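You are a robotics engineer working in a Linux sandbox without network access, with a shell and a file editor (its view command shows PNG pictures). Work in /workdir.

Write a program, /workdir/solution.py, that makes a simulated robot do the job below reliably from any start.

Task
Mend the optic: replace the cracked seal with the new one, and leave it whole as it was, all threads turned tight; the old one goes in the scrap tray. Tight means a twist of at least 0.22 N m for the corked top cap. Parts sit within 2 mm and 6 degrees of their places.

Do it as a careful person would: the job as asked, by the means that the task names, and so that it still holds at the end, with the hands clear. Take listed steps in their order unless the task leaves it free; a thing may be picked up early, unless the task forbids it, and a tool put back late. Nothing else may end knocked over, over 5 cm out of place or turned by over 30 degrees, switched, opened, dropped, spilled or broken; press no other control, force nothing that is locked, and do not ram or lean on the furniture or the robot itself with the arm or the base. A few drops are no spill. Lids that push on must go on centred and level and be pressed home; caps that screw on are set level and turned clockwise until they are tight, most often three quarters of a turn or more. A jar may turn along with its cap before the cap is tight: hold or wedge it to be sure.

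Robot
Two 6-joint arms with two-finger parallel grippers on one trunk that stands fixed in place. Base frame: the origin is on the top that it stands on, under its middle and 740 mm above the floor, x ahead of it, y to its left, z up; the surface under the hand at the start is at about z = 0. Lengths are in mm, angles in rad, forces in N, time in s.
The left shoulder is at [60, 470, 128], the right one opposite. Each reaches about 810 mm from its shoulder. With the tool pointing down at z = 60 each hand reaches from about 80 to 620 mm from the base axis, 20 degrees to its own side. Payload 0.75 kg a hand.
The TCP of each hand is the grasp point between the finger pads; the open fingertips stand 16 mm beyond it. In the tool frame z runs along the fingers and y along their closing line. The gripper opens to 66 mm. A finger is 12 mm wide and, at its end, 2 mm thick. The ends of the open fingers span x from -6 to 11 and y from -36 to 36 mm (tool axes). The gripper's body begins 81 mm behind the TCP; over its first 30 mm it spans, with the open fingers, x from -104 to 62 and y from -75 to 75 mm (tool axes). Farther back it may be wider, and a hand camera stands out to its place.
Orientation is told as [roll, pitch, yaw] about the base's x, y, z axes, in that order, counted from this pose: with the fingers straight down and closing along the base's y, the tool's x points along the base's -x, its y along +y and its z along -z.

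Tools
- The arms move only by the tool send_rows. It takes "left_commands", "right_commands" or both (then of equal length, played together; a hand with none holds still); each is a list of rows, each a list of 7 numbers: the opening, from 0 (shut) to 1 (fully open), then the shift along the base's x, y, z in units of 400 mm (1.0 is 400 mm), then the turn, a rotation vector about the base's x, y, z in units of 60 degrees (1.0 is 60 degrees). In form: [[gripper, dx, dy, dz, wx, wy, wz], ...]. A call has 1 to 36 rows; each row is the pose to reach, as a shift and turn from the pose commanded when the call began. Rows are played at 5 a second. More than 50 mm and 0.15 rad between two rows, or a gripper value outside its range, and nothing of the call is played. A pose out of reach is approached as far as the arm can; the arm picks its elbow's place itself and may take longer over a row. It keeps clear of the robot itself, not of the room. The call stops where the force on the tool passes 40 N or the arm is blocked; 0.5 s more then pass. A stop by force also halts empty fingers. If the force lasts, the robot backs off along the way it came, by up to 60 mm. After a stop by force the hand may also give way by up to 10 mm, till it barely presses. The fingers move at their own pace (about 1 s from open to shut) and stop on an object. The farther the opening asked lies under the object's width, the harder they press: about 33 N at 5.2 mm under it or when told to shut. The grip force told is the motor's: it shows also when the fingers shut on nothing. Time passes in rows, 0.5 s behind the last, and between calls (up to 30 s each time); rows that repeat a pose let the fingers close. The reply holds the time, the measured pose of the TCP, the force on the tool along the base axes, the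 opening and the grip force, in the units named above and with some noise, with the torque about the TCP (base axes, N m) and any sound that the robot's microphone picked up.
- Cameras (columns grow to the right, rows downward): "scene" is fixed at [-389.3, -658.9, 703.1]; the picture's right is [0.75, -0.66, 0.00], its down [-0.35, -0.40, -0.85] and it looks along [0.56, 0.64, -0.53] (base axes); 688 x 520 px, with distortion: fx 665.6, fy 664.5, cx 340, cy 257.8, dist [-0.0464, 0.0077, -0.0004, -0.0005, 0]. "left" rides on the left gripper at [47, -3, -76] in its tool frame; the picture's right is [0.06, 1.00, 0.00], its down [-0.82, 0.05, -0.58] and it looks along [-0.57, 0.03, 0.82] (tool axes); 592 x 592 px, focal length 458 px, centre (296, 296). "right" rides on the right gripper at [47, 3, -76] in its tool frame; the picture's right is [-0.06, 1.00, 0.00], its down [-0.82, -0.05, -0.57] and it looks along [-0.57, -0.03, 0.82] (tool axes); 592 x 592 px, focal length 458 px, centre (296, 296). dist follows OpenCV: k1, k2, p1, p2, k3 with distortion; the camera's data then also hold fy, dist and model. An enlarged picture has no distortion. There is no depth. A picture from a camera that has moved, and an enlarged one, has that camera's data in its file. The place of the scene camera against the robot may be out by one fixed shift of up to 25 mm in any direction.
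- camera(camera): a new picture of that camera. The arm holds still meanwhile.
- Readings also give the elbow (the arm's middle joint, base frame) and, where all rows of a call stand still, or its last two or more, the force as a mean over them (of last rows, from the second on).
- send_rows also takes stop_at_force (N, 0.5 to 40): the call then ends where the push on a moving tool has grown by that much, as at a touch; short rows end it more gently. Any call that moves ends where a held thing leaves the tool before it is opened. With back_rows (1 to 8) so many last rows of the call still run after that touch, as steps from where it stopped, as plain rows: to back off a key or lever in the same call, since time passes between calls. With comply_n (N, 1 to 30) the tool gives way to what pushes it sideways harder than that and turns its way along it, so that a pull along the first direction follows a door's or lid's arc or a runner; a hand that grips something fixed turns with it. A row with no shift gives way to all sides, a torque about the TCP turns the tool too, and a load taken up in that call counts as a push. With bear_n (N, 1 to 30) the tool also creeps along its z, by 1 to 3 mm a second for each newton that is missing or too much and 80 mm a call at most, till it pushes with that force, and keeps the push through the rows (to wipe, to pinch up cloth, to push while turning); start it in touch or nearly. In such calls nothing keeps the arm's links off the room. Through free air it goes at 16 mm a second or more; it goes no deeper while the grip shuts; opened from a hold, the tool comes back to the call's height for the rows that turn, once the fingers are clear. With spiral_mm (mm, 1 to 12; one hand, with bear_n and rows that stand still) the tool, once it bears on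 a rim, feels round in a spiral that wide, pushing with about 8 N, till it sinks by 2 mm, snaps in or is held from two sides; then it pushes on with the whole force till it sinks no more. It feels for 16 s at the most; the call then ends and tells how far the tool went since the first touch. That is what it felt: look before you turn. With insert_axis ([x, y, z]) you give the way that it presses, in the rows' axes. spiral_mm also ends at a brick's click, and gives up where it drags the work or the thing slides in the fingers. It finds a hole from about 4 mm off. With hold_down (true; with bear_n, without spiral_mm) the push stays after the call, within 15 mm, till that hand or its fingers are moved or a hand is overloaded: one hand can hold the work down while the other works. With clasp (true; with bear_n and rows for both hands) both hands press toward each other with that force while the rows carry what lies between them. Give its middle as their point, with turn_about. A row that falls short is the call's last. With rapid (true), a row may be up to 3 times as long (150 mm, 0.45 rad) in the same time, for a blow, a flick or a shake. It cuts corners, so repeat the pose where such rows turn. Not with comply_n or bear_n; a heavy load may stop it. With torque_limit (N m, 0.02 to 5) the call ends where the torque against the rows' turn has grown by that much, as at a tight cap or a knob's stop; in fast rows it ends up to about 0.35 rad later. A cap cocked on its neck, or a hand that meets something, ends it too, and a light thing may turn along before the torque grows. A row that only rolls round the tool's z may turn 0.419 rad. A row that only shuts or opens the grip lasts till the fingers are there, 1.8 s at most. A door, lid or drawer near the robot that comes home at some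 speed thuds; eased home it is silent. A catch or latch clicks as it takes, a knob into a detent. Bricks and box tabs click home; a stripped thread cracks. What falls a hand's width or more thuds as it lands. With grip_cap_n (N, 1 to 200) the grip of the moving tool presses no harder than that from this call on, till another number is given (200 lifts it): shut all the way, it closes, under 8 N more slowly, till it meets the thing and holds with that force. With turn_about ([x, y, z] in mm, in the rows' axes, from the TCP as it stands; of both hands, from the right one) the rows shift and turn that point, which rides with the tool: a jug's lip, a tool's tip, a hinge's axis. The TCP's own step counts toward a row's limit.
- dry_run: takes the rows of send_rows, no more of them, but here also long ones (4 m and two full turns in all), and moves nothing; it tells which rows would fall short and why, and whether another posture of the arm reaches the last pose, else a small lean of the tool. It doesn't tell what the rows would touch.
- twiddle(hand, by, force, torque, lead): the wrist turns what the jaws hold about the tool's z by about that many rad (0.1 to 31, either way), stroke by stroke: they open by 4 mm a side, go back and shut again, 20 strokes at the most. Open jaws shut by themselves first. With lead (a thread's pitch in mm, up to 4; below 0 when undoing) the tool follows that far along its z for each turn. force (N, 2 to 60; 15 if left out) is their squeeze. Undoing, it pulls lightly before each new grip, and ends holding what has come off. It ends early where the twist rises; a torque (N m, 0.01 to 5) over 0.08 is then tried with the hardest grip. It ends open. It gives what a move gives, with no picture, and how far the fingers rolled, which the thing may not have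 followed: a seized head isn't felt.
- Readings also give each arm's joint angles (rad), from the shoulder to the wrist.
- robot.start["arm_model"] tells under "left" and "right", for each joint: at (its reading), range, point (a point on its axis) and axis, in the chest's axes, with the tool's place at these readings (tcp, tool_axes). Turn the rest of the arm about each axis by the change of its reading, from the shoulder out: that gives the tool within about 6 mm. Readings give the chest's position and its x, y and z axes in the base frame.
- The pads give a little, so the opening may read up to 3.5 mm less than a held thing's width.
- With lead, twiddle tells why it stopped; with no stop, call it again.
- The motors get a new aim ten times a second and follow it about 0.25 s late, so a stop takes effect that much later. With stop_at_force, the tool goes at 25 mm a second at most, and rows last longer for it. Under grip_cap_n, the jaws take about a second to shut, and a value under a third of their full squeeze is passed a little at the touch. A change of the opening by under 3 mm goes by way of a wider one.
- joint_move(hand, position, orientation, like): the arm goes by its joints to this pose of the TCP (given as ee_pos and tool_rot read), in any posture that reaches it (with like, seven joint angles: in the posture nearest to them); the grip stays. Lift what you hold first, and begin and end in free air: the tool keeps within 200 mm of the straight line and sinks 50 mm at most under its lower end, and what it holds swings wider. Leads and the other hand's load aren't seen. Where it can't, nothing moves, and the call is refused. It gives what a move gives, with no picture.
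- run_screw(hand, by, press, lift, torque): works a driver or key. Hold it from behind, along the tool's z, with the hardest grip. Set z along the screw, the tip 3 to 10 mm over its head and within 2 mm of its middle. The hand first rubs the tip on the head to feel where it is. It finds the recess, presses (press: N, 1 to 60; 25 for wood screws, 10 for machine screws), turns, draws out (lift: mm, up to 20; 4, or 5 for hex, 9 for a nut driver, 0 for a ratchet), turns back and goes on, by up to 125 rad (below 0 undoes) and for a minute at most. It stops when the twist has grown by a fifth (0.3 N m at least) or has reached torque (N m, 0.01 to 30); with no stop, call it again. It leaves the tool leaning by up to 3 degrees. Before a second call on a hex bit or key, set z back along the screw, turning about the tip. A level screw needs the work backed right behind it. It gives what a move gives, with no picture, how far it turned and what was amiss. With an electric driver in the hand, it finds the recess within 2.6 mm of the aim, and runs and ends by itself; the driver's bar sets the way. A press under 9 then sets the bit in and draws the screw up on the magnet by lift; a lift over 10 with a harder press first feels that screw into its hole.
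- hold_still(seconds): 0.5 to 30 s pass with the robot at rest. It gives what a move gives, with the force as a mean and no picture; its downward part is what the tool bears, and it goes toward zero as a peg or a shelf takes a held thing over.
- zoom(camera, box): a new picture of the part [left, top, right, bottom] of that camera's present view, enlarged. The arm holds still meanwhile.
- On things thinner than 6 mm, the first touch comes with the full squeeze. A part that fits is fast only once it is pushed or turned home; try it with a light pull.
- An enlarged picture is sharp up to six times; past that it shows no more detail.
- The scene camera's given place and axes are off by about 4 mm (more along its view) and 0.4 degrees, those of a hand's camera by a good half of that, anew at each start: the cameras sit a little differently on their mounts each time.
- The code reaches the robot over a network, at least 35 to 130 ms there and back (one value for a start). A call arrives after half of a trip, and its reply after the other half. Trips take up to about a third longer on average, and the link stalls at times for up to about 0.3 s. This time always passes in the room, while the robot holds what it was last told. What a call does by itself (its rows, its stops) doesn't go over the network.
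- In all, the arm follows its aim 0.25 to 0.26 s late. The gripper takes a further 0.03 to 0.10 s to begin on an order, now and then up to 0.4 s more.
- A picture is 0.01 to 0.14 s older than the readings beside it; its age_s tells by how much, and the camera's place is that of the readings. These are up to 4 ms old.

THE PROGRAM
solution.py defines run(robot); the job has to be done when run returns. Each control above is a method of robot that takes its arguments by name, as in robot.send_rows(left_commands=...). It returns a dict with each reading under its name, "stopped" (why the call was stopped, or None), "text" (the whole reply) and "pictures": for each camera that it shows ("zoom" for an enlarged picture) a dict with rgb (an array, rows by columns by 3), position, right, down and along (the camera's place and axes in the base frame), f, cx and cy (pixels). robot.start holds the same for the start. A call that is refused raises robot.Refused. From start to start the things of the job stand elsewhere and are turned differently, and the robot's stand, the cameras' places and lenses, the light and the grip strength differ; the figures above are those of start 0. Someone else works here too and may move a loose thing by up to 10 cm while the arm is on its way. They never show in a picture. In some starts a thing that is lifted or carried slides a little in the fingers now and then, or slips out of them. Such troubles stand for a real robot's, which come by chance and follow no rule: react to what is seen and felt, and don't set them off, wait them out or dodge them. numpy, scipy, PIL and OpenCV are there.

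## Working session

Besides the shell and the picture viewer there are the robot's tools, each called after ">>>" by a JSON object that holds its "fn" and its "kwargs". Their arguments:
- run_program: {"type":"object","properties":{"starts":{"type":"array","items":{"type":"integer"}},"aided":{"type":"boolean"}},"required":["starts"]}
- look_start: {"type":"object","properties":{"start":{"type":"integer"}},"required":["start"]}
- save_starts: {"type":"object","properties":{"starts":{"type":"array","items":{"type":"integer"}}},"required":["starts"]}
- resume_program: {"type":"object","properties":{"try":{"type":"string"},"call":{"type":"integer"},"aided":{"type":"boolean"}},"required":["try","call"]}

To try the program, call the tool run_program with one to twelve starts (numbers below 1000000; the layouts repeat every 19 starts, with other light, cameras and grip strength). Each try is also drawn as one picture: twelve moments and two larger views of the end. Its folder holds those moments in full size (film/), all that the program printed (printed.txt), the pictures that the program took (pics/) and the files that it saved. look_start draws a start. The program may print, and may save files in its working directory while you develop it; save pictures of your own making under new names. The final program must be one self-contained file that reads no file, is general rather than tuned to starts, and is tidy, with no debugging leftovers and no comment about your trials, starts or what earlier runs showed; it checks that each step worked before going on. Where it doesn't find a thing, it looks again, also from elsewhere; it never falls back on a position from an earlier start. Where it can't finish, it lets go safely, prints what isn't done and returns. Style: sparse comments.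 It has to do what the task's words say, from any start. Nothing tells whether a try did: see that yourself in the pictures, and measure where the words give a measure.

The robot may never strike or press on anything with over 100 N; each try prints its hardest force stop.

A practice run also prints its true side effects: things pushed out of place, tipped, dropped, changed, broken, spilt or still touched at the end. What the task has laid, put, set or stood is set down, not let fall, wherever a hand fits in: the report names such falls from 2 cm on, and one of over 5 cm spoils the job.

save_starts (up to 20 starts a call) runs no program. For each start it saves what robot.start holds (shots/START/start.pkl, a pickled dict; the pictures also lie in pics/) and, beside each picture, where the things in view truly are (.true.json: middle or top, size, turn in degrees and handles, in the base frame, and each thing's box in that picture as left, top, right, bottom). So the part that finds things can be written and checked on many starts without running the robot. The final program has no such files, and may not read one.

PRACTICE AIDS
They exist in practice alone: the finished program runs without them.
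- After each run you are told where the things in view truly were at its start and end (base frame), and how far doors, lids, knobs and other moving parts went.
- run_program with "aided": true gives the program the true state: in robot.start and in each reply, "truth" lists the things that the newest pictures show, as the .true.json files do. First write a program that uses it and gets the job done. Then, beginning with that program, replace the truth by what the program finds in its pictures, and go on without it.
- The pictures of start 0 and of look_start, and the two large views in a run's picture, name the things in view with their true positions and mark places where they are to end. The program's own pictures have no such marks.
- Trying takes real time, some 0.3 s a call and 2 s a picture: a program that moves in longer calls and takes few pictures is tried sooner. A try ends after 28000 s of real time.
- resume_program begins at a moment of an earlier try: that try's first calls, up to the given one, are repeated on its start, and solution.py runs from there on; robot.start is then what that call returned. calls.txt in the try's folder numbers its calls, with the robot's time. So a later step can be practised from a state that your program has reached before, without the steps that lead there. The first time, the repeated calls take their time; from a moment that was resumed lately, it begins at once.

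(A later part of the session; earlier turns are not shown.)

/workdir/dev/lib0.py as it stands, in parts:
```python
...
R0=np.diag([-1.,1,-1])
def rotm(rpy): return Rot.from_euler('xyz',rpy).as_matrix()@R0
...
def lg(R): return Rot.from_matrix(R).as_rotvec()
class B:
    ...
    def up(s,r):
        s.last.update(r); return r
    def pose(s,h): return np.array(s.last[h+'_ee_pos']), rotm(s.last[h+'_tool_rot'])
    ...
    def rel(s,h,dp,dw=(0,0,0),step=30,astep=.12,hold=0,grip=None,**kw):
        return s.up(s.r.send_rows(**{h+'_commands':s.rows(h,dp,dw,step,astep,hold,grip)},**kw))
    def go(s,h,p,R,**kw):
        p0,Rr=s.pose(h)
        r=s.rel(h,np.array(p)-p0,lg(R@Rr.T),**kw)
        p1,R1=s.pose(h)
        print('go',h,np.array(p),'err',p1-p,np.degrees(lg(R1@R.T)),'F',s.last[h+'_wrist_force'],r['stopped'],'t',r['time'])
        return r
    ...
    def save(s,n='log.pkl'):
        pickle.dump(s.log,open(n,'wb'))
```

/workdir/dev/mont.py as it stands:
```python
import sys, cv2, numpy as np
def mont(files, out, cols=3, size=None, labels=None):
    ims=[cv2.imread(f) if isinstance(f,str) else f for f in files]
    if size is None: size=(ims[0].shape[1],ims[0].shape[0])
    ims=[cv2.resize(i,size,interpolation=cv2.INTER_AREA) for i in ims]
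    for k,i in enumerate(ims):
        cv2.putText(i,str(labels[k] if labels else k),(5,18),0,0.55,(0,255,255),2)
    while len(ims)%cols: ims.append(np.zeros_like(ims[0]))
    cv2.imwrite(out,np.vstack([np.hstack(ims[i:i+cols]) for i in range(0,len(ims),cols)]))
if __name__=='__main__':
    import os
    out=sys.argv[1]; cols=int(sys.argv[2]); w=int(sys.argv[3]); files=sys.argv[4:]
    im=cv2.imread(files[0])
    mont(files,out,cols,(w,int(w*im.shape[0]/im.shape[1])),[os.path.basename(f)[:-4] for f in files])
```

>>> {"fn": "run_program", "kwargs": {"starts": [0,2,5,7,14,1], "aided": true}}

```text
start 0: the program ran to its end; ended at 0 s after 1 calls; force stops 0; side effects: none; picture: runs/004_start0/film.png
truly, at the start (base frame, mm): seal middle [32.0, -137.0, 6.0], turned -40.0 degrees; sight tube middle [140.0, -40.0, 99.0], turned -90.0 degrees; corked top cap middle [140.0, -40.0, 140.0], turned -90.0 degrees; cracked seal middle [140.0, -40.0, 76.0], turned -90.0 degrees; scrap tray top [120.0, 210.0, 4.0], turned -86.0 degrees; leaflet middle [349.0, -240.0, 133.0], turned -85.0 degrees; scrap tray middle [120.0, 210.0, 14.0], turned -86.0 degrees
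truly, at the end (base frame, mm): seal middle [32.0, -137.0, 6.0], turned -40.0 degrees; sight tube middle [140.0, -40.0, 99.0], turned -90.0 degrees; corked top cap middle [140.0, -40.0, 140.0], turned -90.0 degrees; cracked seal middle [140.0, -40.0, 76.0], turned -90.0 degrees; scrap tray top [120.0, 210.0, 4.0], turned -86.0 degrees; leaflet middle [349.0, -240.0, 133.0], turned -85.0 degrees; scrap tray middle [120.0, 210.0, 14.0], turned -86.0 degrees
3.55 times; it has an f, cx and cy of its own

start 2: the program ran to its end; ended at 0 s after 1 calls; force stops 0; side effects: none; picture: runs/004_start2/film.png
truly, at the start (base frame, mm): seal middle [182.0, -175.0, 6.0], turned 64.0 degrees; sight tube middle [140.0, -40.0, 99.0], turned -90.0 degrees; corked top cap middle [140.0, -40.0, 140.0], turned -90.0 degrees; cracked seal middle [140.0, -40.0, 76.0], turned -90.0 degrees; scrap tray top [120.0, 210.0, 4.0], turned -86.0 degrees; leaflet middle [402.0, -165.0, 133.0], turned -77.0 degrees; scrap tray middle [120.0, 210.0, 14.0], turned -86.0 degrees
truly, at the end (base frame, mm): seal middle [182.0, -175.0, 6.0], turned 64.0 degrees; sight tube middle [140.0, -40.0, 99.0], turned -90.0 degrees; corked top cap middle [140.0, -40.0, 140.0], turned -90.0 degrees; cracked seal middle [140.0, -40.0, 76.0], turned -90.0 degrees; scrap tray top [120.0, 210.0, 4.0], turned -86.0 degrees; leaflet middle [402.0, -165.0, 133.0], turned -77.0 degrees; scrap tray middle [120.0, 210.0, 14.0], turned -86.0 degrees
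3.46 times; it has an f, cx and cy of its own

start 5: the program ran to its end; ended at 0 s after 1 calls; force stops 0; side effects: none; picture: runs/004_start5/film.png
truly, at the start (base frame, mm): seal middle [116.0, -73.0, 6.0], turned 159.0 degrees; sight tube middle [140.0, 60.0, 99.0], turned -90.0 degrees; corked top cap middle [140.0, 60.0, 140.0], turned -90.0 degrees; cracked seal middle [140.0, 60.0, 76.0], turned -90.0 degrees; scrap tray top [120.0, 310.0, 4.0], turned -86.0 degrees; scrap tray middle [120.0, 310.0, 14.0], turned -86.0 degrees; leaflet middle [380.0, 79.0, 133.0], turned -96.0 degrees
truly, at the end (base frame, mm): seal middle [116.0, -73.0, 6.0], turned 159.0 degrees; sight tube middle [140.0, 60.0, 99.0], turned -90.0 degrees; corked top cap middle [140.0, 60.0, 140.0], turned -90.0 degrees; cracked seal middle [140.0, 60.0, 76.0], turned -90.0 degrees; scrap tray top [120.0, 310.0, 4.0], turned -86.0 degrees; scrap tray middle [120.0, 310.0, 14.0], turned -86.0 degrees; leaflet middle [380.0, 79.0, 133.0], turned -96.0 degrees
3.78 times; it has an f, cx and cy of its own

start 7: the program ran to its end; ended at 0 s after 1 calls; force stops 0; side effects: none; picture: runs/004_start7/film.png
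truly, at the start (base frame, mm): seal middle [138.0, 65.0, 6.0], turned 39.0 degrees; sight tube middle [10.0, 90.0, 99.0], turned 90.0 degrees; corked top cap middle [10.0, 90.0, 140.0], turned 90.0 degrees; cracked seal middle [10.0, 90.0, 76.0], turned 90.0 degrees; scrap tray top [30.0, -160.0, 4.0], turned 94.0 degrees
truly, at the end (base frame, mm): seal middle [138.0, 65.0, 6.0], turned 39.0 degrees; sight tube middle [10.0, 90.0, 99.0], turned 90.0 degrees; corked top cap middle [10.0, 90.0, 140.0], turned 90.0 degrees; cracked seal middle [10.0, 90.0, 76.0], turned 90.0 degrees; scrap tray top [30.0, -160.0, 4.0], turned 94.0 degrees
4.19 times; it has an f, cx and cy of its own

start 14: the program ran to its end; ended at 0 s after 1 calls; force stops 0; side effects: none; picture: runs/004_start14/film.png
truly, at the start (base frame, mm): seal middle [226.0, -159.0, 6.0], turned 178.0 degrees; sight tube middle [140.0, -40.0, 99.0], turned -90.0 degrees; corked top cap middle [140.0, -40.0, 140.0], turned -90.0 degrees; cracked seal middle [140.0, -40.0, 76.0], turned -90.0 degrees; scrap tray top [120.0, 210.0, 4.0], turned -86.0 degrees; leaflet middle [422.0, -173.0, 133.0], turned -77.0 degrees; scrap tray middle [120.0, 210.0, 14.0], turned -86.0 degrees
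truly, at the end (base frame, mm): seal middle [226.0, -159.0, 6.0], turned 178.0 degrees; sight tube middle [140.0, -40.0, 99.0], turned -90.0 degrees; corked top cap middle [140.0, -40.0, 140.0], turned -90.0 degrees; cracked seal middle [140.0, -40.0, 76.0], turned -90.0 degrees; scrap tray top [120.0, 210.0, 4.0], turned -86.0 degrees; leaflet middle [422.0, -173.0, 133.0], turned -77.0 degrees; scrap tray middle [120.0, 210.0, 14.0], turned -86.0 degrees
3.48 times; it has an f, cx and cy of its own

start 1: the program ran to its end; ended at 0 s after 1 calls; force stops 0; side effects: none; picture: runs/004_start1/film.png
truly, at the start (base frame, mm): seal middle [170.0, -120.0, 6.0], turned -169.0 degrees; sight tube middle [140.0, 60.0, 99.0], turned -90.0 degrees; corked top cap middle [140.0, 60.0, 140.0], turned -90.0 degrees; cracked seal middle [140.0, 60.0, 76.0], turned -90.0 degrees; scrap tray middle [120.0, 310.0, 14.0], turned -86.0 degrees; leaflet middle [450.0, 59.0, 133.0], turned -93.0 degrees
truly, at the end (base frame, mm): seal middle [170.0, -120.0, 6.0], turned -169.0 degrees; sight tube middle [140.0, 60.0, 99.0], turned -90.0 degrees; corked top cap middle [140.0, 60.0, 140.0], turned -90.0 degrees; cracked seal middle [140.0, 60.0, 76.0], turned -90.0 degrees; scrap tray middle [120.0, 310.0, 14.0], turned -86.0 degrees; leaflet middle [450.0, 59.0, 133.0], turned -93.0 degrees
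6.37 times; it has an f, cx and cy of its own
```

```bash
cd /workdir; python3 dev/mont.py dev/m.png 3 688 runs/004_start{0,2,5,7,14,1}/pics/001_zoom.png
```

```text
(no output)
```

View /workdir/dev/m.png

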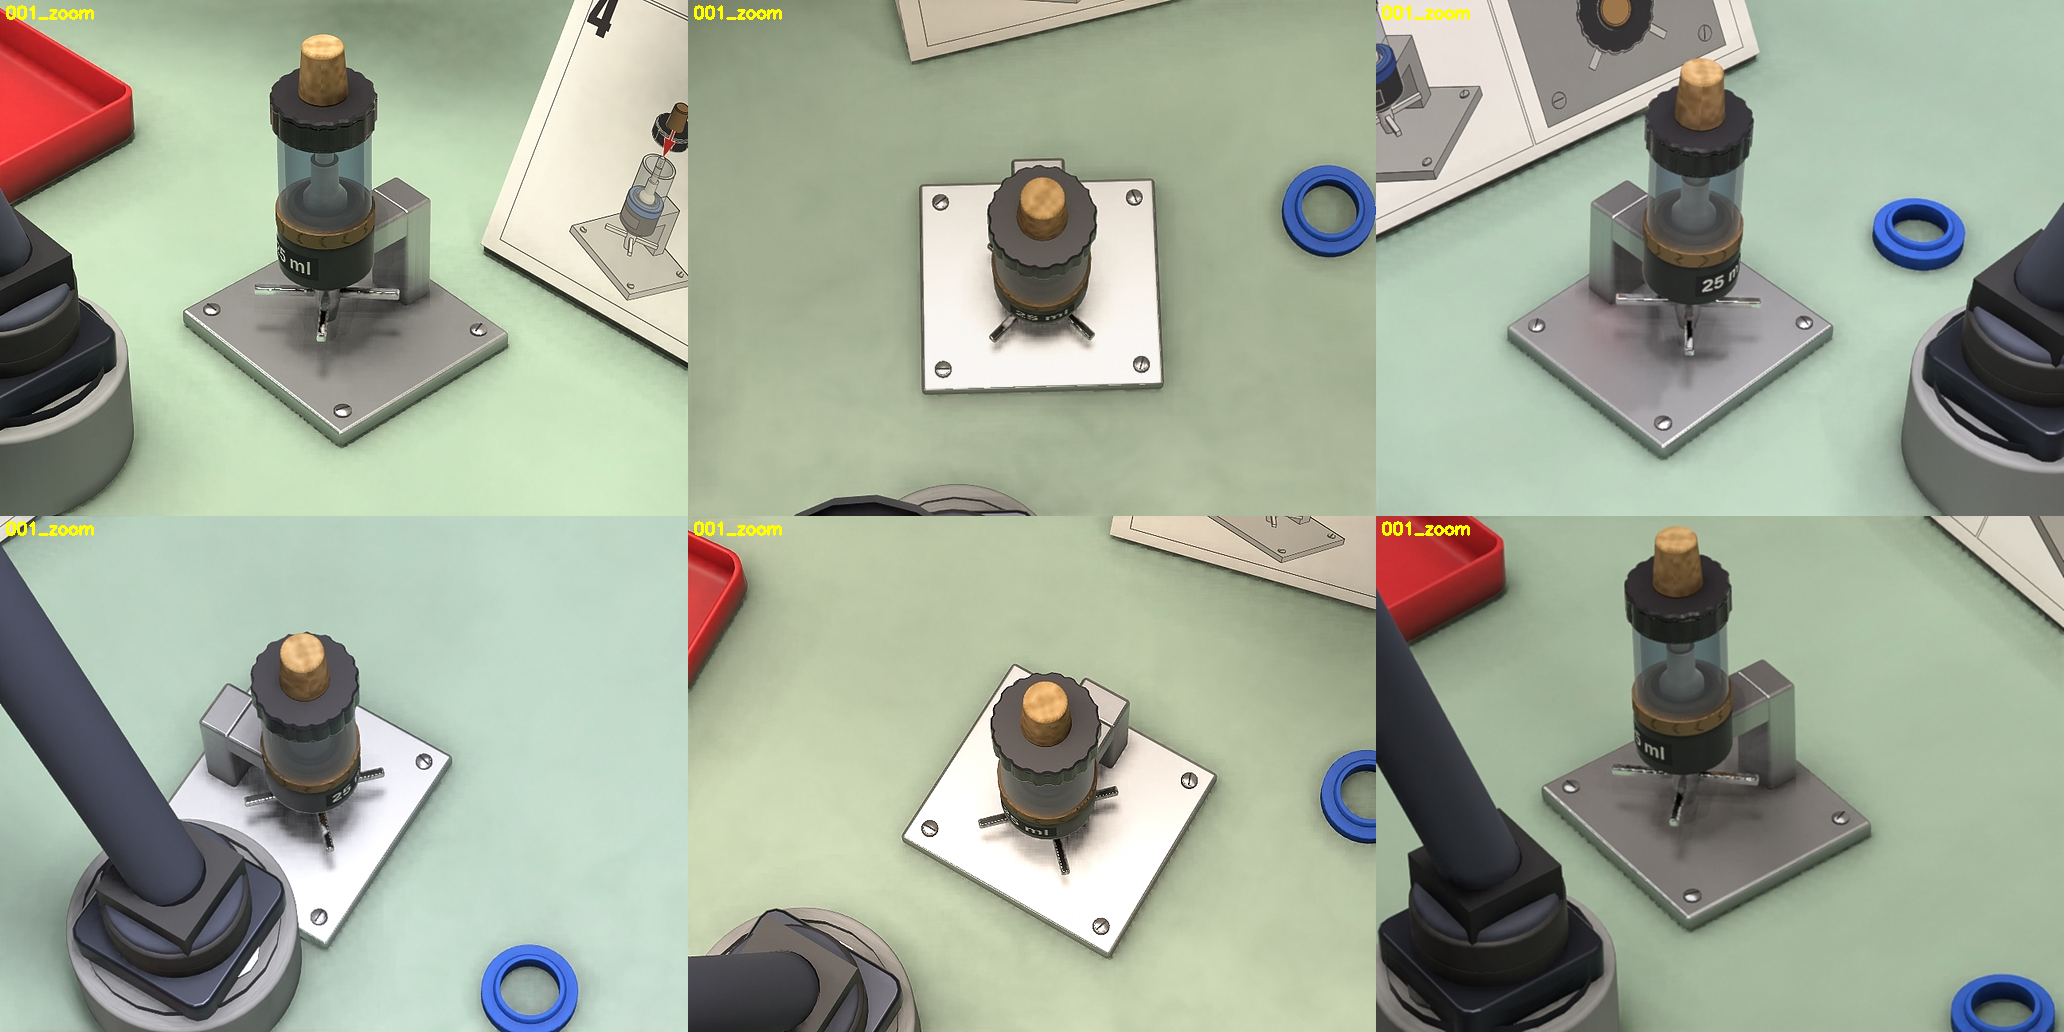

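```bash
cd /workdir; cat > dev/ba.py <<'E'
import json, numpy as np
from scipy.optimize import least_squares
np.set_printoptions(precision=2, suppress=True)
def cam(f):
    c=json.load(open(f)); return {k:np.array(v) for k,v in c.items()}
def proj(c,P,dt=0):
    d=np.array(P)-c['position']-dt; z=d@c['along']
    return np.array([c['cx']+c['f']*(d@c['right'])/z, c['cy']+c['f']*(d@c['down'])/z])
# s: screw (sx,sy), c: top corner, k: cork top, b: bottom corner, t: bracket top corner
D={0:((140,-40),[('s',-1,1,211,309),('s',1,-1,478,329),('s',-1,-1,342,410),('c',-1,1,184,313),('c',1,-1,507,336),('c',-1,-1,341,435),('b',-1,-1,341,446),('k',0,0,323,44),('t',1,-1,430,196),('t',1,1,395,177)]),
2:((140,-40),[('s',1,1,252,202),('s',1,-1,446,197),('s',-1,1,255,369),('s',-1,-1,453,364),('c',1,1,232,185),('c',1,-1,466,180),('c',-1,1,235,388),('c',-1,-1,475,383),('k',0,0,355,200),('t',1,1,324,160),('t',1,-1,376,159)]),
5:((140,60),[('s',1,1,161,325),('s',-1,-1,428,322),('s',-1,1,287,423),('k',0,0,326,69),('c',1,1,132,328),('c',-1,-1,457,325),('c',-1,1,288,449),('b',-1,1,288,459),('t',1,1,213,205),('t',1,-1,248,180)]),
14:((140,-40),[('s',-1,1,241,312),('s',1,-1,501,264),('s',-1,-1,413,410),('k',0,0,358,185),('c',-1,1,215,319),('c',1,-1,529,259),('c',1,1,327,148),('c',-1,-1,422,436),('t',1,-1,441,184),('t',1,1,397,162)])}
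C={s:cam(f'runs/004_start{s}/pics/001_zoom.json') for s in D}
def res(x):
    out=[]
    sx0,sx1,sy,sz,cx0,cx1,cy,cz,tx,ty,tz=x[:11]
    for i,(s,(o,pts)) in enumerate(D.items()):
        dt=x[11+3*i:14+3*i]
        for k,a,b,u,v in pts:
            P={'s':[sx1 if a>0 else sx0,b*sy,sz],'c':[cx1 if a>0 else cx0,b*cy,cz],'b':[cx1 if a>0 else cx0,b*cy,0],'k':[0,0,160],'t':[tx,b*ty,tz]}[k]
            out+=list(proj(C[s],np.array(P)+[*o,0],dt)-[u,v])
        out+=list(dt/15)
    return np.array(out)
r=least_squares(res,[-45,45,45,7,-55,55,55,6,55,10,60]+[0]*12)
print(r.x[:11], r.x[11:].reshape(-1,3), np.std(r.fun))
E
python3 dev/ba.py
```

```text
[-29.93  50.16  45.09   8.43 -38.55  59.43  54.3    5.87  51.72  11.21
  60.67] [[  5.8   -5.41 -10.8 ]
 [  9.82   3.95 -11.58]
 [ -4.57 -12.45  -7.99]
 [  5.75  11.85 -16.46]] 1.0224069194278258
```

```bash
cd /workdir; cat > dev/e3.py <<'E'
def run(robot):
    b=B(robot)
    o=np.array([140,-40,0.])
    b.go('left',[250,300,330],rotm([0,0,0]))
    b.go('right',o+[0,0,330],rotm([0,0,0]))
    b.go('right',o+[-30,0,220],rotm([0,0,0]))
    b.cam('right')
    cmd=np.zeros(3); p0=b.pose('right')[0]
    rec=[]
    for ax in range(3):
        for sg in [1]*6+[-1]*12+[1]*6:
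            d=np.zeros(3); d[ax]=sg*1.5; cmd+=d
            r=b.rel('right',d)
            p,R=b.pose('right')
            print(ax,cmd,p-p0,np.degrees(lg(R@R0)),r['right_wrist_force'],r['right_joint angles'])
            rec.append((cmd.copy(),p,R,r['right_joint angles']))
            if abs(cmd[ax])==9: b.cam('right')
    for i in range(3):
        r=b.up(robot.hold_still(seconds=2)); print(b.pose('right')[0]-p0)
    b.log.append(('rec',rec,None))
    for yaw in [-1.2,-.6,0,.6,1.2,1.57,0]:
        R=rotm([0,0,yaw])
        b.go('right',o+[0,0,220]+R[:,0]*30,R); b.cam('right')
    for z in [260,300,190]:
        b.go('right',o+[-30,0,z],R); b.cam('right')
    b.save()
E
cat dev/lib0.py dev/e3.py > solution.py
```

```text
(no output)
```

>>> {"fn": "run_program", "kwargs": {"starts": [12]}}

```text
start 12: the program ran to its end; ended at 90 s after 105 calls; force stops 0; side effects: none; picture: runs/005_start12/film.png
truly, at the start (base frame, mm): seal middle [3.0, -271.0, 6.0], turned -155.0 degrees; sight tube middle [140.0, -40.0, 99.0], turned -90.0 degrees; corked top cap middle [140.0, -40.0, 140.0], turned -90.0 degrees; cracked seal middle [140.0, -40.0, 76.0], turned -90.0 degrees; scrap tray top [120.0, 210.0, 4.0], turned -86.0 degrees; leaflet middle [434.0, -154.0, 133.0], turned -94.0 degrees
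truly, at the end (base frame, mm): seal middle [3.0, -271.0, 6.0], turned -155.0 degrees; sight tube middle [140.0, -40.0, 99.0], turned -90.0 degrees; corked top cap middle [140.0, -40.0, 140.0], turned -90.0 degrees; cracked seal middle [140.0, -40.0, 76.0], turned -90.0 degrees; scrap tray top [120.0, 210.0, 4.0], turned -86.0 degrees; scrap tray middle [120.0, 210.0, 14.0], turned -86.0 degrees; leaflet middle [434.0, -154.0, 133.0], turned -94.0 degrees
-0.8 -3.7 11.9] [-0.11 -0.63 -0.  ] [0.2, 4.0, 4.5] [1.468, 0.265, 0.0, 1.246, -0.01, 1.632, 1.466]
2 [ 0.  0. -3.] [-0.9 -4.2  9.1] [-0.17 -0.63 -0.  ] [0.7, 5.8, 5.2] [1.468, 0.265, 0.0, 1.255, -0.01, 1.625, 1.466]
2 [ 0.   0.  -4.5] [-1.  -4.2  7.8] [-0.29 -0.57 -0.  ] [1.6, 5.7, 3.7] [1.468, 0.265, 0.0, 1.26, -0.01, 1.621, 1.466]
2 [ 0.  0. -6.] [-1.1 -3.7  7.3] [-0.23 -0.57 -0.  ] [0.4, 4.6, 4.2] [1.468, 0.265, 0.0, 1.262, -0.01, 1.618, 1.466]
2 [ 0.   0.  -7.5] [-1.2 -4.   3.3] [-0.29 -0.57 -0.  ] [1.2, 5.2, 4.0] [1.468, 0.265, 0.0, 1.274, -0.01, 1.607, 1.466]
2 [ 0.  0. -9.] [-1.  -4.   1.8] [-0.29 -0.57 -0.  ] [1.0, 4.8, 4.6] [1.468, 0.265, 0.0, 1.279, -0.01, 1.602, 1.468]
2 [ 0.   0.  -7.5] [-1.  -4.1  1.6] [-0.4  -0.63 -0.  ] [1.0, 1.3, 1.3] [1.468, 0.265, 0.0, 1.281, -0.01, 1.602, 1.468]
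2 [ 0.  0. -6.] [-1.4 -4.6  1.7] [-0.52 -0.63 -0.  ] [0.6, -3.6, -3.4] [1.468, 0.265, 0.0, 1.281, -0.01, 1.604, 1.468]
2 [ 0.   0.  -4.5] [-1.4 -5.5  2.3] [-0.8  -0.52 -0.  ] [-0.7, -7.4, -5.8] [1.468, 0.265, 0.0, 1.278, -0.01, 1.611, 1.468]
2 [ 0.  0. -3.] [-1.4 -5.7  3.1] [-0.8  -0.52 -0.  ] [0.3, -8.0, -5.4] [1.468, 0.265, 0.0, 1.276, -0.01, 1.614, 1.468]
2 [ 0.   0.  -1.5] [-1.4 -5.   6.2] [-0.52 -0.57 -0.  ] [-1.3, -8.7, -5.3] [1.468, 0.265, 0.0, 1.265, -0.01, 1.62, 1.468]
2 [0. 0. 0.] [-1.7 -5.2  7.8] [-0.69 -0.57 -0.  ] [-0.7, -8.4, -5.1] [1.468, 0.265, 0.0, 1.26, -0.01, 1.627, 1.468]
[-1.5 -5.   8.2]
[-1.6 -4.8  8.6]
[-1.5 -4.6  8.7]
go right [129.13 -12.04 220.  ] err [-0.43 -1.66  3.4 ] [-0.39 -0.89  0.12] F [-0.8, -13.0, -6.3] None t 74.0
go right [115.24 -23.06 220.  ] err [  2.86   4.56 -14.1 ] [-1.92  0.36 -1.04] F [3.1, 14.2, 5.1] None t 75.6
go right [110. -40. 220.] err [-0.3  1.4  2.2] [-0.12  1.83  0.12] F [1.6, 13.5, 4.6] None t 77.5
go right [115.24 -56.94 220.  ] err [-2.14 -0.36  1.9 ] [-0.02  1.45  0.39] F [1.3, 13.4, 3.9] None t 79.2
go right [129.13 -67.96 220.  ] err [-0.63 -0.04  0.7 ] [-0.21  1.37  0.11] F [1.0, 10.4, 2.1] None t 80.9
go right [139.98 -70.   220.  ] err [-1.48 -0.4  -1.  ] [0.   0.8  0.06] F [1.5, 11.8, 3.8] None t 82.4
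go right [110. -40. 220.] err [ 3.9 -6.  10.8] [-1.03 -2.01  0.27] F [-0.3, -12.2, -5.8] None t 86.0
go right [110. -40. 260.] err [-1.5  1.5  0.5] [ 0.   -0.4   0.11] F [-1.1, -11.7, -7.3] None t 87.1
go right [110. -40. 300.] err [-1.  -0.2 -0.2] [ 0.    0.29 -0.11] F [-2.1, -12.6, -9.4] None t 88.2
go right [110. -40. 190.] err [  1.2   3.  -12.1] [-1.89  0.29 -0.22] F [1.7, 12.3, 2.9] None t 89.6
```

```bash
cd /workdir; head -60 runs/005_start12/printed.txt | cut -c1-150; python3 dev/mont.py dev/m.png 5 400 $(ls runs/005_start12/pics/*right.png | grep -v 000_ | tail -n 10)
```

```text
go left [250 300 330] err [ 0.7  4.  -1.8] [ 0.52 -0.   -0.23] F [-4.7, 3.8, -5.6] None t 1.8
go right [140. -40. 330.] err [ 2.4 -2.  -2.1] [-0.29 -0.06  0.17] F [-2.5, -13.2, -10.3] None t 4.4
go right [110. -40. 220.] err [ -2.    6.4 -11.6] [-1.89 -0.11 -0.  ] F [2.6, 13.4, 2.9] None t 5.8
0 [1.5 0.  0. ] [-0.1 -0.4 -0.5] [-1.89 -0.11 -0.  ] [1.1, 11.1, 2.9] [1.464, 0.298, 0.0, 1.237, -0.005, 1.637, 1.463]
0 [3. 0. 0.] [-0.2 -1.  -0.4] [-1.89 -0.11 -0.  ] [1.5, 13.1, 3.5] [1.463, 0.297, 0.0, 1.241, -0.005, 1.637, 1.463]
0 [4.5 0.  0. ] [ 1.6 -1.5 -0.6] [-1.89 -0.11 -0.  ] [0.8, 14.1, 3.9] [1.459, 0.297, 0.0, 1.243, -0.005, 1.635, 1.459]
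0 [6. 0. 0.] [ 3.1 -2.  -0.7] [-1.89 -0.11 -0.  ] [0.4, 13.2, 4.2] [1.456, 0.295, 0.0, 1.244, -0.005, 1.635, 1.454]
0 [7.5 0.  0. ] [ 5.5 -2.1 -0.6] [-1.89 -0.12  0.11] [0.5, 8.4, 0.9] [1.45, 0.295, 0.0, 1.244, -0.005, 1.635, 1.449]
0 [9. 0. 0.] [ 6.8 -2.4 -0.4] [-1.78 -0.12  0.11] [0.3, 4.0, -1.3] [1.447, 0.293, 0.0, 1.244, -0.005, 1.635, 1.445]
0 [7.5 0.  0. ] [ 6.8 -2.4 -0.1] [-1.78 -0.12  0.11] [1.9, 6.9, -1.2] [1.447, 0.293, 0.0, 1.244, -0.005, 1.635, 1.445]
0 [6. 0. 0.] [ 5.  -2.3 -0.1] [-1.78 -0.12  0.11] [1.0, 4.7, -1.6] [1.452, 0.293, 0.0, 1.244, -0.005, 1.635, 1.449]
0 [4.5 0.  0. ] [ 3.8 -2.2  0.3] [-1.78 -0.12  0.11] [2.2, 11.5, 3.6] [1.454, 0.293, 0.0, 1.244, -0.005, 1.635, 1.452]
0 [3. 0. 0.] [ 2.7 -2.1  0.2] [-1.72 -0.12  0.11] [1.4, 9.7, 2.3] [1.457, 0.291, 0.0, 1.244, -0.005, 1.635, 1.456]
0 [1.5 0.  0. ] [ 1.6 -2.2  0.2] [-1.72 -0.11 -0.  ] [2.5, 9.5, 3.3] [1.459, 0.291, 0.0, 1.246, -0.005, 1.634, 1.457]
0 [0. 0. 0.] [ 0.5 -1.9  0.4] [-1.72 -0.11 -0.  ] [1.2, 10.1, 2.6] [1.461, 0.291, 0.0, 1.246, -0.005, 1.634, 1.461]
0 [-1.5  0.   0. ] [-1.1 -2.1  0.2] [-1.72 -0.11 -0.  ] [0.8, 6.0, 0.4] [1.466, 0.29, 0.0, 1.246, -0.005, 1.634, 1.464]
0 [-3.  0.  0.] [-2.7 -1.8  0.5] [-1.72 -0.11 -0.  ] [2.3, 8.8, 2.7] [1.47, 0.29, 0.0, 1.246, -0.005, 1.634, 1.468]
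0 [-4.5  0.   0. ] [-4.7 -1.9  0.4] [-1.72 -0.11 -0.  ] [2.2, 12.5, 3.8] [1.473, 0.29, 0.0, 1.248, -0.005, 1.634, 1.471]
0 [-6.  0.  0.] [-5.8 -1.8  0.6] [-1.72 -0.12  0.11] [0.6, 8.5, 1.6] [1.477, 0.29, 0.0, 1.248, -0.005, 1.634, 1.475]
0 [-7.5  0.   0. ] [-7.8 -1.6  0.7] [-1.72 -0.23  0.11] [1.3, 7.9, 1.0] [1.48, 0.288, 0.0, 1.248, -0.005, 1.634, 1.478]
0 [-9.  0.  0.] [-9.1 -1.7  0.9] [-1.72 -0.23  0.11] [2.3, 8.7, -0.1] [1.484, 0.288, 0.0, 1.248, -0.005, 1.634, 1.482]
0 [-7.5  0.   0. ] [-9.4 -1.8  0.9] [-1.72 -0.23  0.11] [-0.1, 9.2, 2.4] [1.485, 0.288, 0.0, 1.25, -0.005, 1.634, 1.482]
0 [-6.  0.  0.] [-8.9 -1.9  1. ] [-1.72 -0.23  0.11] [-0.3, 9.2, 1.6] [1.484, 0.288, 0.0, 1.25, -0.005, 1.634, 1.482]
0 [-4.5  0.   0. ] [-6.8 -2.   0.9] [-1.6  -0.23  0.11] [0.9, 13.1, 4.0] [1.478, 0.286, 0.0, 1.25, -0.005, 1.632, 1.477]
0 [-3.  0.  0.] [-5.5 -2.6  0.7] [-1.6  -0.23 -0.  ] [0.6, 9.7, 3.0] [1.475, 0.286, 0.0, 1.251, -0.005, 1.632, 1.473]
0 [-1.5  0.   0. ] [-4.  -2.4  1. ] [-1.6  -0.11 -0.  ] [0.8, 8.7, 2.5] [1.471, 0.286, 0.0, 1.251, -0.005, 1.632, 1.471]
0 [0. 0. 0.] [-2.2 -2.7  0.9] [-1.6  -0.11 -0.  ] [-0.1, 5.7, 0.3] [1.468, 0.286, 0.0, 1.251, -0.005, 1.632, 1.468]
1 [0.  1.5 0. ] [-2.1 -2.1  2.2] [-1.38 -0.17 -0.  ] [-0.2, -4.4, -6.0] [1.468, 0.286, 0.0, 1.248, -0.005, 1.634, 1.468]
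1 [0. 3. 0.] [-2.  -1.5  3.8] [-1.2  -0.23 -0.  ] [-0.1, -5.6, -4.9] [1.468, 0.286, 0.0, 1.243, -0.005, 1.634, 1.468]
1 [0.  4.5 0. ] [-2.  -0.7  5.2] [-0.92 -0.23 -0.  ] [-0.5, -7.2, -5.7] [1.468, 0.286, 0.0, 1.237, -0.005, 1.634, 1.468]
1 [0. 6. 0.] [-1.9  0.5  8. ] [-0.57 -0.17 -0.  ] [-2.1, -9.0, -5.7] [1.468, 0.286, 0.0, 1.229, -0.005, 1.637, 1.468]
1 [0.  7.5 0. ] [-1.8  1.6 10.7] [-0.17 -0.29 -0.  ] [-0.6, -11.4, -5.2] [1.468, 0.286, 0.0, 1.218, -0.005, 1.639, 1.468]
1 [0. 9. 0.] [-1.6  2.6 12.4] [ 0.   -0.29  0.  ] [-0.3, -12.5, -5.8] [1.468, 0.288, 0.0, 1.21, -0.005, 1.644, 1.468]
1 [0.  7.5 0. ] [-1.6  2.8 12.5] [ 0.   -0.29  0.  ] [-0.3, -4.4, -1.8] [1.468, 0.288, 0.0, 1.21, -0.005, 1.644, 1.468]
1 [0. 6. 0.] [-1.6  2.8 12.5] [ 0.   -0.29  0.  ] [-0.3, -0.4, 1.3] [1.468, 0.288, 0.0, 1.21, -0.005, 1.644, 1.468]
1 [0.  4.5 0. ] [-1.7  1.8 10.7] [-0.4  -0.29 -0.  ] [0.3, 6.5, 3.7] [1.468, 0.288, 0.0, 1.215, -0.005, 1.644, 1.468]
1 [0. 3. 0.] [-1.6  0.8  9. ] [-0.69 -0.17 -0.  ] [0.9, 7.6, 4.5] [1.468, 0.288, 0.0, 1.22, -0.005, 1.644, 1.468]
1 [0.  1.5 0. ] [-1.8 -0.3  7.1] [-0.97 -0.17 -0.  ] [0.7, 9.6, 4.1] [1.468, 0.288, 0.0, 1.227, -0.005, 1.644, 1.466]
1 [0. 0. 0.] [-1.6 -1.4  4.8] [-1.32 -0.23 -0.  ] [0.8, 11.3, 5.0] [1.466, 0.288, 0.0, 1.236, -0.005, 1.641, 1.466]
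1 [ 0.  -1.5  0. ] [-1.5 -2.3  1.5] [-1.6  -0.11 -0.  ] [1.3, 12.4, 3.5] [1.466, 0.288, 0.0, 1.246, -0.005, 1.635, 1.466]
1 [ 0. -3.  0.] [-1.8 -4.1  0.5] [-1.89 -0.06 -0.  ] [2.1, 13.3, 4.3] [1.466, 0.284, 0.0, 1.257, -0.005, 1.634, 1.466]
1 [ 0.  -4.5  0. ] [-1.7 -4.8  0.4] [-1.89 -0.06 -0.  ] [1.4, 13.1, 4.0] [1.466, 0.281, 0.0, 1.26, -0.005, 1.632, 1.466]
1 [ 0. -6.  0.] [-2.  -6.7  0. ] [-1.78 -0.06 -0.  ] [0.4, 13.4, 4.8] [1.466, 0.274, 0.0, 1.272, -0.005, 1.627, 1.466]
1 [ 0.  -7.5  0. ] [-1.7 -8.1 -0.1] [-1.89 -0.06 -0.  ] [1.4, 13.6, 4.0] [1.466, 0.269, 0.0, 1.279, -0.005, 1.625, 1.464]
1 [ 0. -9.  0.] [-1.9 -9.2  0.3] [-1.89 -0.06 -0.  ] [1.2, 12.4, 4.5] [1.466, 0.265, 0.0, 1.285, -0.005, 1.625, 1.464]
1 [ 0.  -7.5  0. ] [-1.8 -9.4  0.7] [-1.78 -0.06 -0.  ] [0.6, 8.6, 1.6] [1.466, 0.264, 0.0, 1.285, -0.005, 1.623, 1.464]
1 [ 0. -6.  0.] [-1.6 -9.2  0.7] [-1.78 -0.06 -0.  ] [-1.1, 0.5, -2.4] [1.464, 0.264, 0.0, 1.285, -0.005, 1.623, 1.464]
1 [ 0.  -4.5  0. ] [-1.5 -9.1  1. ] [-1.72 -0.11 -0.  ] [-1.4, -3.4, -4.9] [1.464, 0.264, 0.0, 1.285, -0.005, 1.623, 1.464]
1 [ 0. -3.  0.] [-1.7 -7.5  4.4] [-1.09 -0.23 -0.  ] [0.3, -5.5, -5.5] [1.466, 0.264, 0.0, 1.274, -0.005, 1.625, 1.464]
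1 [ 0.  -1.5  0. ] [-1.4 -6.1  7.2] [-0.8  -0.23 -0.  ] [-0.5, -7.3, -5.3] [1.466, 0.264, 0.0, 1.264, -0.005, 1.628, 1.464]
1 [0. 0. 0.] [-1.5 -5.6  9.6] [-0.57 -0.29 -0.  ] [-0.7, -8.6, -5.5] [1.466, 0.264, 0.0, 1.257, -0.005, 1.632, 1.464]
2 [0.  0.  1.5] [-1.5 -5.4 10.7] [-0.52 -0.29 -0.  ] [-1.4, -9.6, -5.6] [1.466, 0.264, 0.0, 1.251, -0.005, 1.635, 1.464]
2 [0. 0. 3.] [-1.3 -5.2 13.2] [-0.4  -0.29 -0.  ] [-0.2, -9.3, -6.3] [1.466, 0.264, 0.0, 1.244, -0.005, 1.641, 1.464]
2 [0.  0.  4.5] [-1.4 -5.8 13.8] [-0.63 -0.17 -0.  ] [-0.3, -9.4, -5.5] [1.466, 0.264, 0.0, 1.243, -0.005, 1.646, 1.464]
2 [0. 0. 6.] [-1.5 -5.4 14.9] [-0.52 -0.29 -0.  ] [-0.8, -9.5, -6.4] [1.466, 0.264, 0.0, 1.237, -0.005, 1.649, 1.464]
2 [0.  0.  7.5] [-1.4 -6.  15.9] [-0.63 -0.17 -0.12] [-0.6, -8.0, -6.3] [1.464, 0.264, 0.0, 1.234, -0.005, 1.653, 1.464]
2 [0. 0. 9.] [-1.4 -5.6 17.9] [-0.52 -0.29 -0.12] [-1.2, -9.8, -6.4] [1.464, 0.264, 0.0, 1.227, -0.005, 1.658, 1.464]
2 [0.  0.  7.5] [-1.4 -5.5 18.1] [-0.52 -0.29 -0.12] [-1.1, -5.9, -2.7] [1.464, 0.264, 0.0, 1.227, -0.005, 1.66, 1.464]
2 [0. 0. 6.] [-1.4 -5.2 18.1] [-0.4  -0.29 -0.12] [0.2, 3.7, 4.2] [1.464, 0.264, 0.0, 1.225, -0.005, 1.658, 1.464]
2 [0.  0.  4.5] [-1.  -4.6 16.6] [-0.17 -0.29 -0.12] [0.6, 5.1, 4.6] [1.466, 0.264, 0.0, 1.232, -0.005, 1.649, 1.464]
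```

View /workdir/dev/m.png

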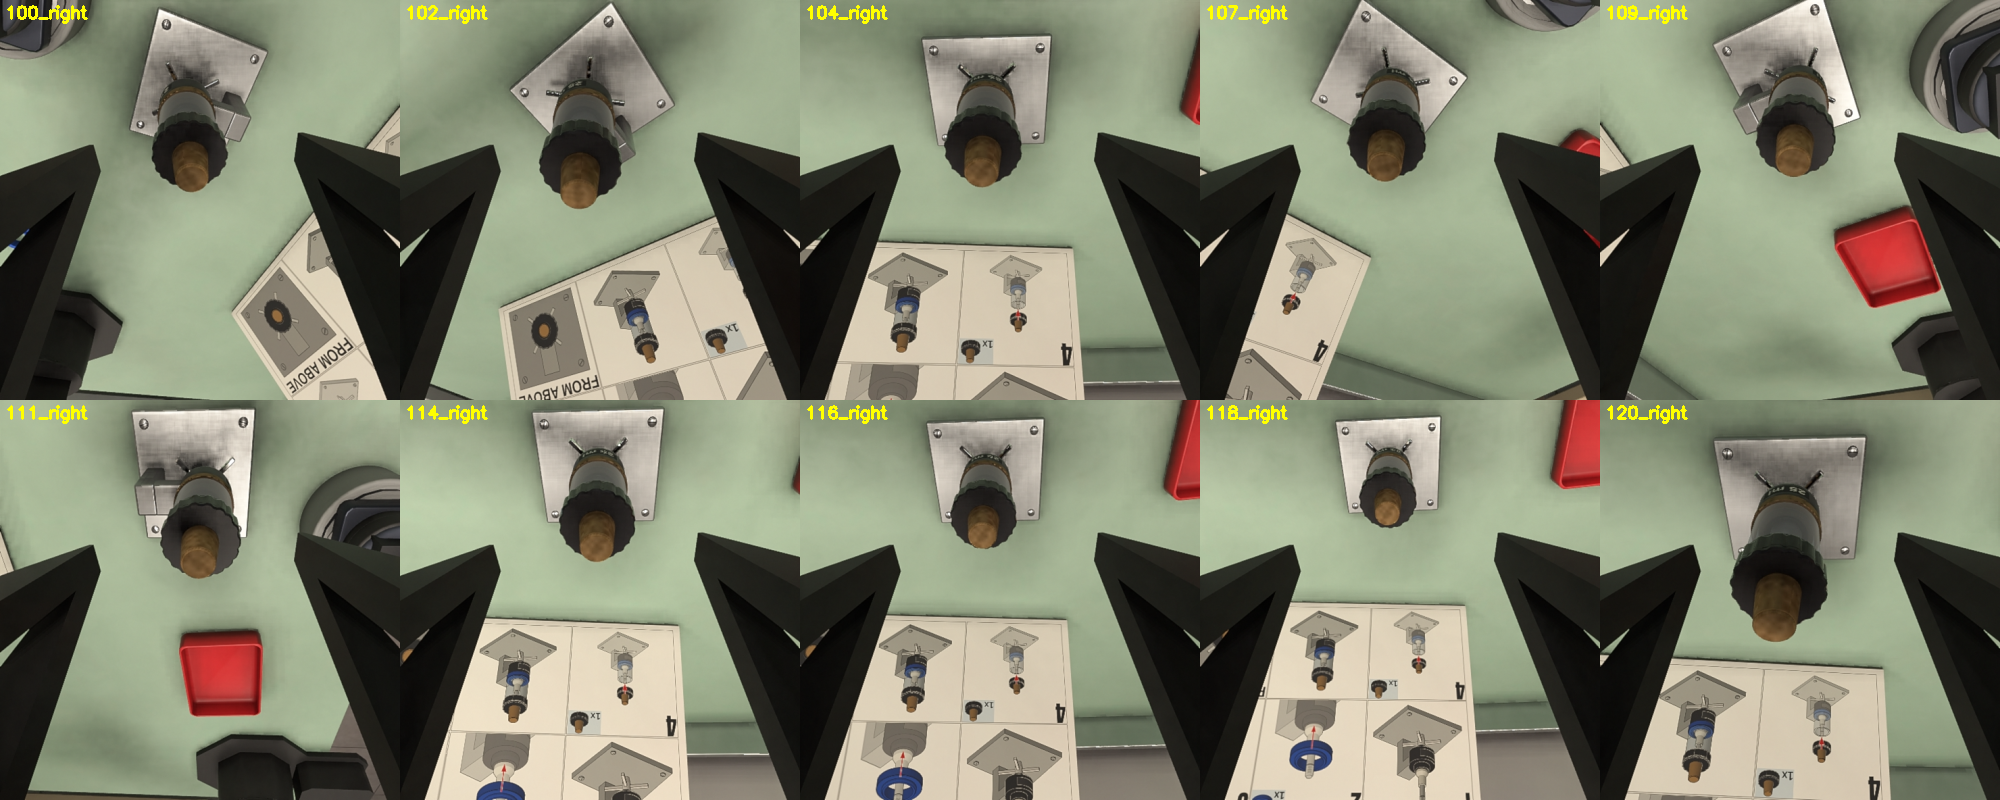

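```bash
cd /workdir; cat > dev/kin.py <<'E'
import numpy as np
from scipy.spatial.transform import Rotation as Rot
np.set_printoptions(precision=3, suppress=True, linewidth=170)
R0=np.diag([-1.,1,-1])
def rotm(rpy): return Rot.from_euler('xyz',rpy).as_matrix()@R0
def rv(v): return Rot.from_rotvec(v).as_matrix()
def lg(R): return Rot.from_matrix(R).as_rotvec()
K=[0,1,3,4,5,6]
class Arm:
    def __init__(s,m):
        s.at=np.array(m['at'])[K]; s.pt=np.array(m['point'])[K]+[0,0,128]; s.ax=np.array(m['axis'])[K]; s.ax/=np.linalg.norm(s.ax,axis=1)[:,None]
        s.tcp=np.array(m['tcp'])+[0,0,128]; s.R=Rot.from_matrix(np.array(m['tool_axes']).T).as_matrix()
    def fk(s,q):
        R=np.eye(3); t=np.zeros(3); A=[];P=[]
        for i in range(6):
            A.append(R@s.ax[i]); P.append(R@s.pt[i]+t)
            Ri=rv(s.ax[i]*(q[i]-s.at[i])); t=t+R@(s.pt[i]-Ri@s.pt[i]); R=R@Ri
        p=R@s.tcp+t
        J=np.vstack([np.cross(A,p-np.array(P)).T,np.array(A).T])
        return p,R@s.R,J
    def ik(s,p,R,q):
        q=np.array(q,float)
        for i in range(20):
            p1,R1,J=s.fk(q); q+=np.linalg.solve(J,np.r_[p-p1,lg(R@R1.T)])
        return q
E
cat > dev/a1.py <<'E'
import pickle,sys,re; sys.path.insert(0,'dev')
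from kin import *
st=pickle.load(open('shots/12/start.pkl','rb'))
A=Arm(st['arm_model']['right'])
L=pickle.load(open('runs/005_start12/log.pkl','rb'))
rec=[l for l in L if l[0]=='rec'][0][1]
print(A.pt, A.tcp)
pc=np.array([110,-40,220.])
for cmd,p,R,q in rec[::2]:
    q=np.array(q)[K]; q1=A.ik(p,R,q); qc=A.ik(pc+cmd,R0,q)
    print(cmd,(q1-q)*1000,'cmd-q',(qc-q1)*1000)
E
python3 dev/a1.py | cut -c1-150
python3 - <<'E'
import cv2,numpy as np,sys
sys.path.insert(0,'dev')
from mont import mont
o=[]
for f in ['runs/005_start12/pics/104_right.png','runs/003_start12/pics/011_right.png']:
    im=cv2.imread(f)[0:300,140:440]; a=np.log(im.astype(np.float32)+6)
    g=a[...,1]-(a[...,0]+a[...,2])/2; y=a[...,2]-a[...,0]
    o+=[im]+[cv2.cvtColor(np.clip(x,0,255).astype(np.uint8),cv2.COLOR_GRAY2BGR) for x in (128+g*600,128+y*150)]
mont([cv2.resize(x,(600,600),interpolation=cv2.INTER_NEAREST) for x in o],'dev/m.png',3)
E
```

```text
[[  60.  -470.    80. ]
 [  60.  -470.   128. ]
 [  68.2 -463.9  433.7]
 [ 223.4 -349.   485.7]
 [ 301.  -291.5  511.6]
 [ 300.2 -291.8  406.9]] [ 299.5 -292.   311.9]
[1.5 0.  0. ] [-0.311  0.961  0.366  0.263  1.061 -0.241] cmd-q [-12.289 -43.274  22.672   5.524 -11.986 -12.051]
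[4.5 0.  0. ] [ 0.619 -1.485 -0.19   0.13   1.044 -0.307] cmd-q [-15.092 -38.454  15.241   5.656  -9.35  -14.856]
[7.5 0.  0. ] [ 0.769 -0.043 -0.364 -0.224  0.72  -1.173] cmd-q [-13.103 -36.444  12.312   6.009  -8.371 -10.851]
[7.5 0.  0. ] [ 0.668 -0.002  0.826 -0.075 -0.512 -0.268] cmd-q [-10.003 -34.485  11.122   5.861  -7.14   -7.756]
[4.5 0.  0. ] [ 0.439 -0.555  0.309  0.132  0.592 -0.492] cmd-q [ -9.913 -35.384  13.741   5.654  -8.898  -7.672]
[1.5 0.  0. ] [ 0.294 -0.249  1.127  0.454 -0.493  1.384] cmd-q [ -7.894 -35.064  12.91    5.332  -7.432  -7.675]
[-1.5  0.   0. ] [-0.62   0.024  2.201  0.635 -0.812  0.48 ] cmd-q [ -7.096 -35.633  13.711   5.151  -7.695  -6.888]
[-4.5  0.   0. ] [ 0.517 -0.574  0.417  0.878 -0.395  1.627] cmd-q [ -8.339 -36.253  15.254   4.91   -8.659  -8.141]
[-7.5  0.   0. ] [ 1.48   1.35  -0.469 -0.94   0.408  0.528] cmd-q [ -9.397 -37.319  17.786   6.728  -9.972  -7.137]
[-7.5  0.   0. ] [ 0.044  0.1   -1.291 -0.834  0.502  0.097] cmd-q [-12.961 -36.068  16.607   6.622 -10.066 -10.705]
[-4.5  0.   0. ] [ 1.063  0.724  0.698 -0.823 -0.139 -0.879] cmd-q [-13.885 -33.552  12.973   6.611  -6.915 -11.634]
[-1.5  0.   0. ] [ 0.742  0.396 -0.155  1.023  0.209 -0.142] cmd-q [-13.459 -32.005  11.066   4.764  -6.716 -13.266]
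[0.  1.5 0. ] [-0.203 -0.661  0.332  0.329 -2.319 -1.12 ] cmd-q [-12.558 -24.737   4.589   5.458  -3.407 -12.33 ]
[0.  4.5 0. ] [-0.024 -0.958  1.655  0.157 -0.405 -0.985] cmd-q [-11.947 -13.22   -2.067   5.63   -0.209 -11.67 ]
[0.  7.5 0. ] [-0.093 -0.892  2.117  0.494  0.034 -1.12 ] cmd-q [-11.098  -1.958  -0.134   5.293  -0.37  -10.752]
[0.  7.5 0. ] [-0.404 -0.046 -0.098  0.801 -0.584 -1.444] cmd-q [-10.787  -4.805  10.081   4.986  -4.753 -10.428]
[0.  4.5 0. ] [-0.086  0.947 -0.532  0.08   0.822 -1.148] cmd-q [-11.884 -17.124  22.12    5.706 -11.436 -11.508]
[0.  1.5 0. ] [-0.784 -0.173  1.218  1.036 -1.658  0.263] cmd-q [-11.976 -27.225  24.703   4.751 -14.068 -11.713]
[ 0.  -1.5  0. ] [ 0.137 -0.208  1.119  0.867 -0.485 -0.764] cmd-q [-11.699 -38.311  21.874   4.92  -11.192 -11.491]
[ 0.  -4.5  0. ] [-0.218  1.05  -0.658  1.329  1.111 -1.091] cmd-q [-12.157 -43.595  25.473   4.458 -14.582 -11.98 ]
[ 0.  -7.5  0. ] [-1.009  0.795 -0.053  1.305  0.758  0.145] cmd-q [-12.19  -42.278  21.45    4.482 -11.873 -12.043]
[ 0.  -7.5  0. ] [-1.192 -0.42   0.282  1.511  0.649 -0.029] cmd-q [-12.007 -36.063  15.115   4.276  -9.764 -11.87 ]
[ 0.  -4.5  0. ] [ 0.603  0.013 -1.367  0.615  0.764 -0.256] cmd-q [-10.978 -25.559   1.182   5.171  -5.235 -10.815]
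[ 0.  -1.5  0. ] [-0.76  -0.04  -1.2    0.327  0.53   0.302] cmd-q [-10.802 -14.479   6.193   5.46   -5.206 -10.557]
[0.  0.  1.5] [-0.147 -0.613  0.916 -0.139 -0.087  0.837] cmd-q [-11.013  -8.035   3.599   5.926  -3.982 -10.685]
[0.  0.  4.5] [-1.289  0.293 -2.746  1.629  1.864 -0.244] cmd-q [-9.871 -8.207  4.177  4.158 -6.583 -9.595]
[0.  0.  7.5] [ 0.653  0.101 -0.485  1.647  1.801  1.676] cmd-q [ -9.813  -7.159  -0.354   4.14   -3.107 -11.507]
[0.  0.  7.5] [ 1.593  0.969 -2.112 -0.135  0.367  2.446] cmd-q [-10.753  -8.027   8.273   5.922  -8.673 -12.278]
[0.  0.  4.5] [-1.389 -0.441 -0.068  0.487 -0.239  1.54 ] cmd-q [ -9.771  -7.473  12.499   5.3    -7.48  -11.379]
[0.  0.  1.5] [ 1.174 -0.922  1.685 -0.383 -0.115  0.771] cmd-q [-12.334  -7.727  12.83   11.17   -5.954 -12.618]
[ 0.   0.  -1.5] [-0.936 -0.419  0.179 -0.381 -0.123 -0.286] cmd-q [-12.225  -9.844  20.24   11.168 -11.235 -11.569]
[ 0.   0.  -4.5] [-0.912 -0.867  0.517  0.311  0.075 -0.085] cmd-q [-12.249  -9.892  16.629  10.476 -10.665 -11.777]
[ 0.   0.  -7.5] [-0.407 -0.852  1.507  0.32  -0.925  0.565] cmd-q [-12.753 -10.289  12.196  10.467  -5.841 -12.435]
[ 0.   0.  -7.5] [-0.337  0.071 -1.15  -0.88   0.697 -1.343] cmd-q [-12.823 -11.211   7.853  11.667  -2.462 -12.527]
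[ 0.   0.  -4.5] [-0.337  0.132 -0.538  0.387  1.192 -1.336] cmd-q [-12.823 -10.891  -0.316  10.4    -1.782 -12.526]
[ 0.   0.  -1.5] [ 0.002 -1.285  1.482 -0.095 -0.483 -1.134] cmd-q [-13.162  -8.978  -0.063  10.882   1.125 -12.721]
```

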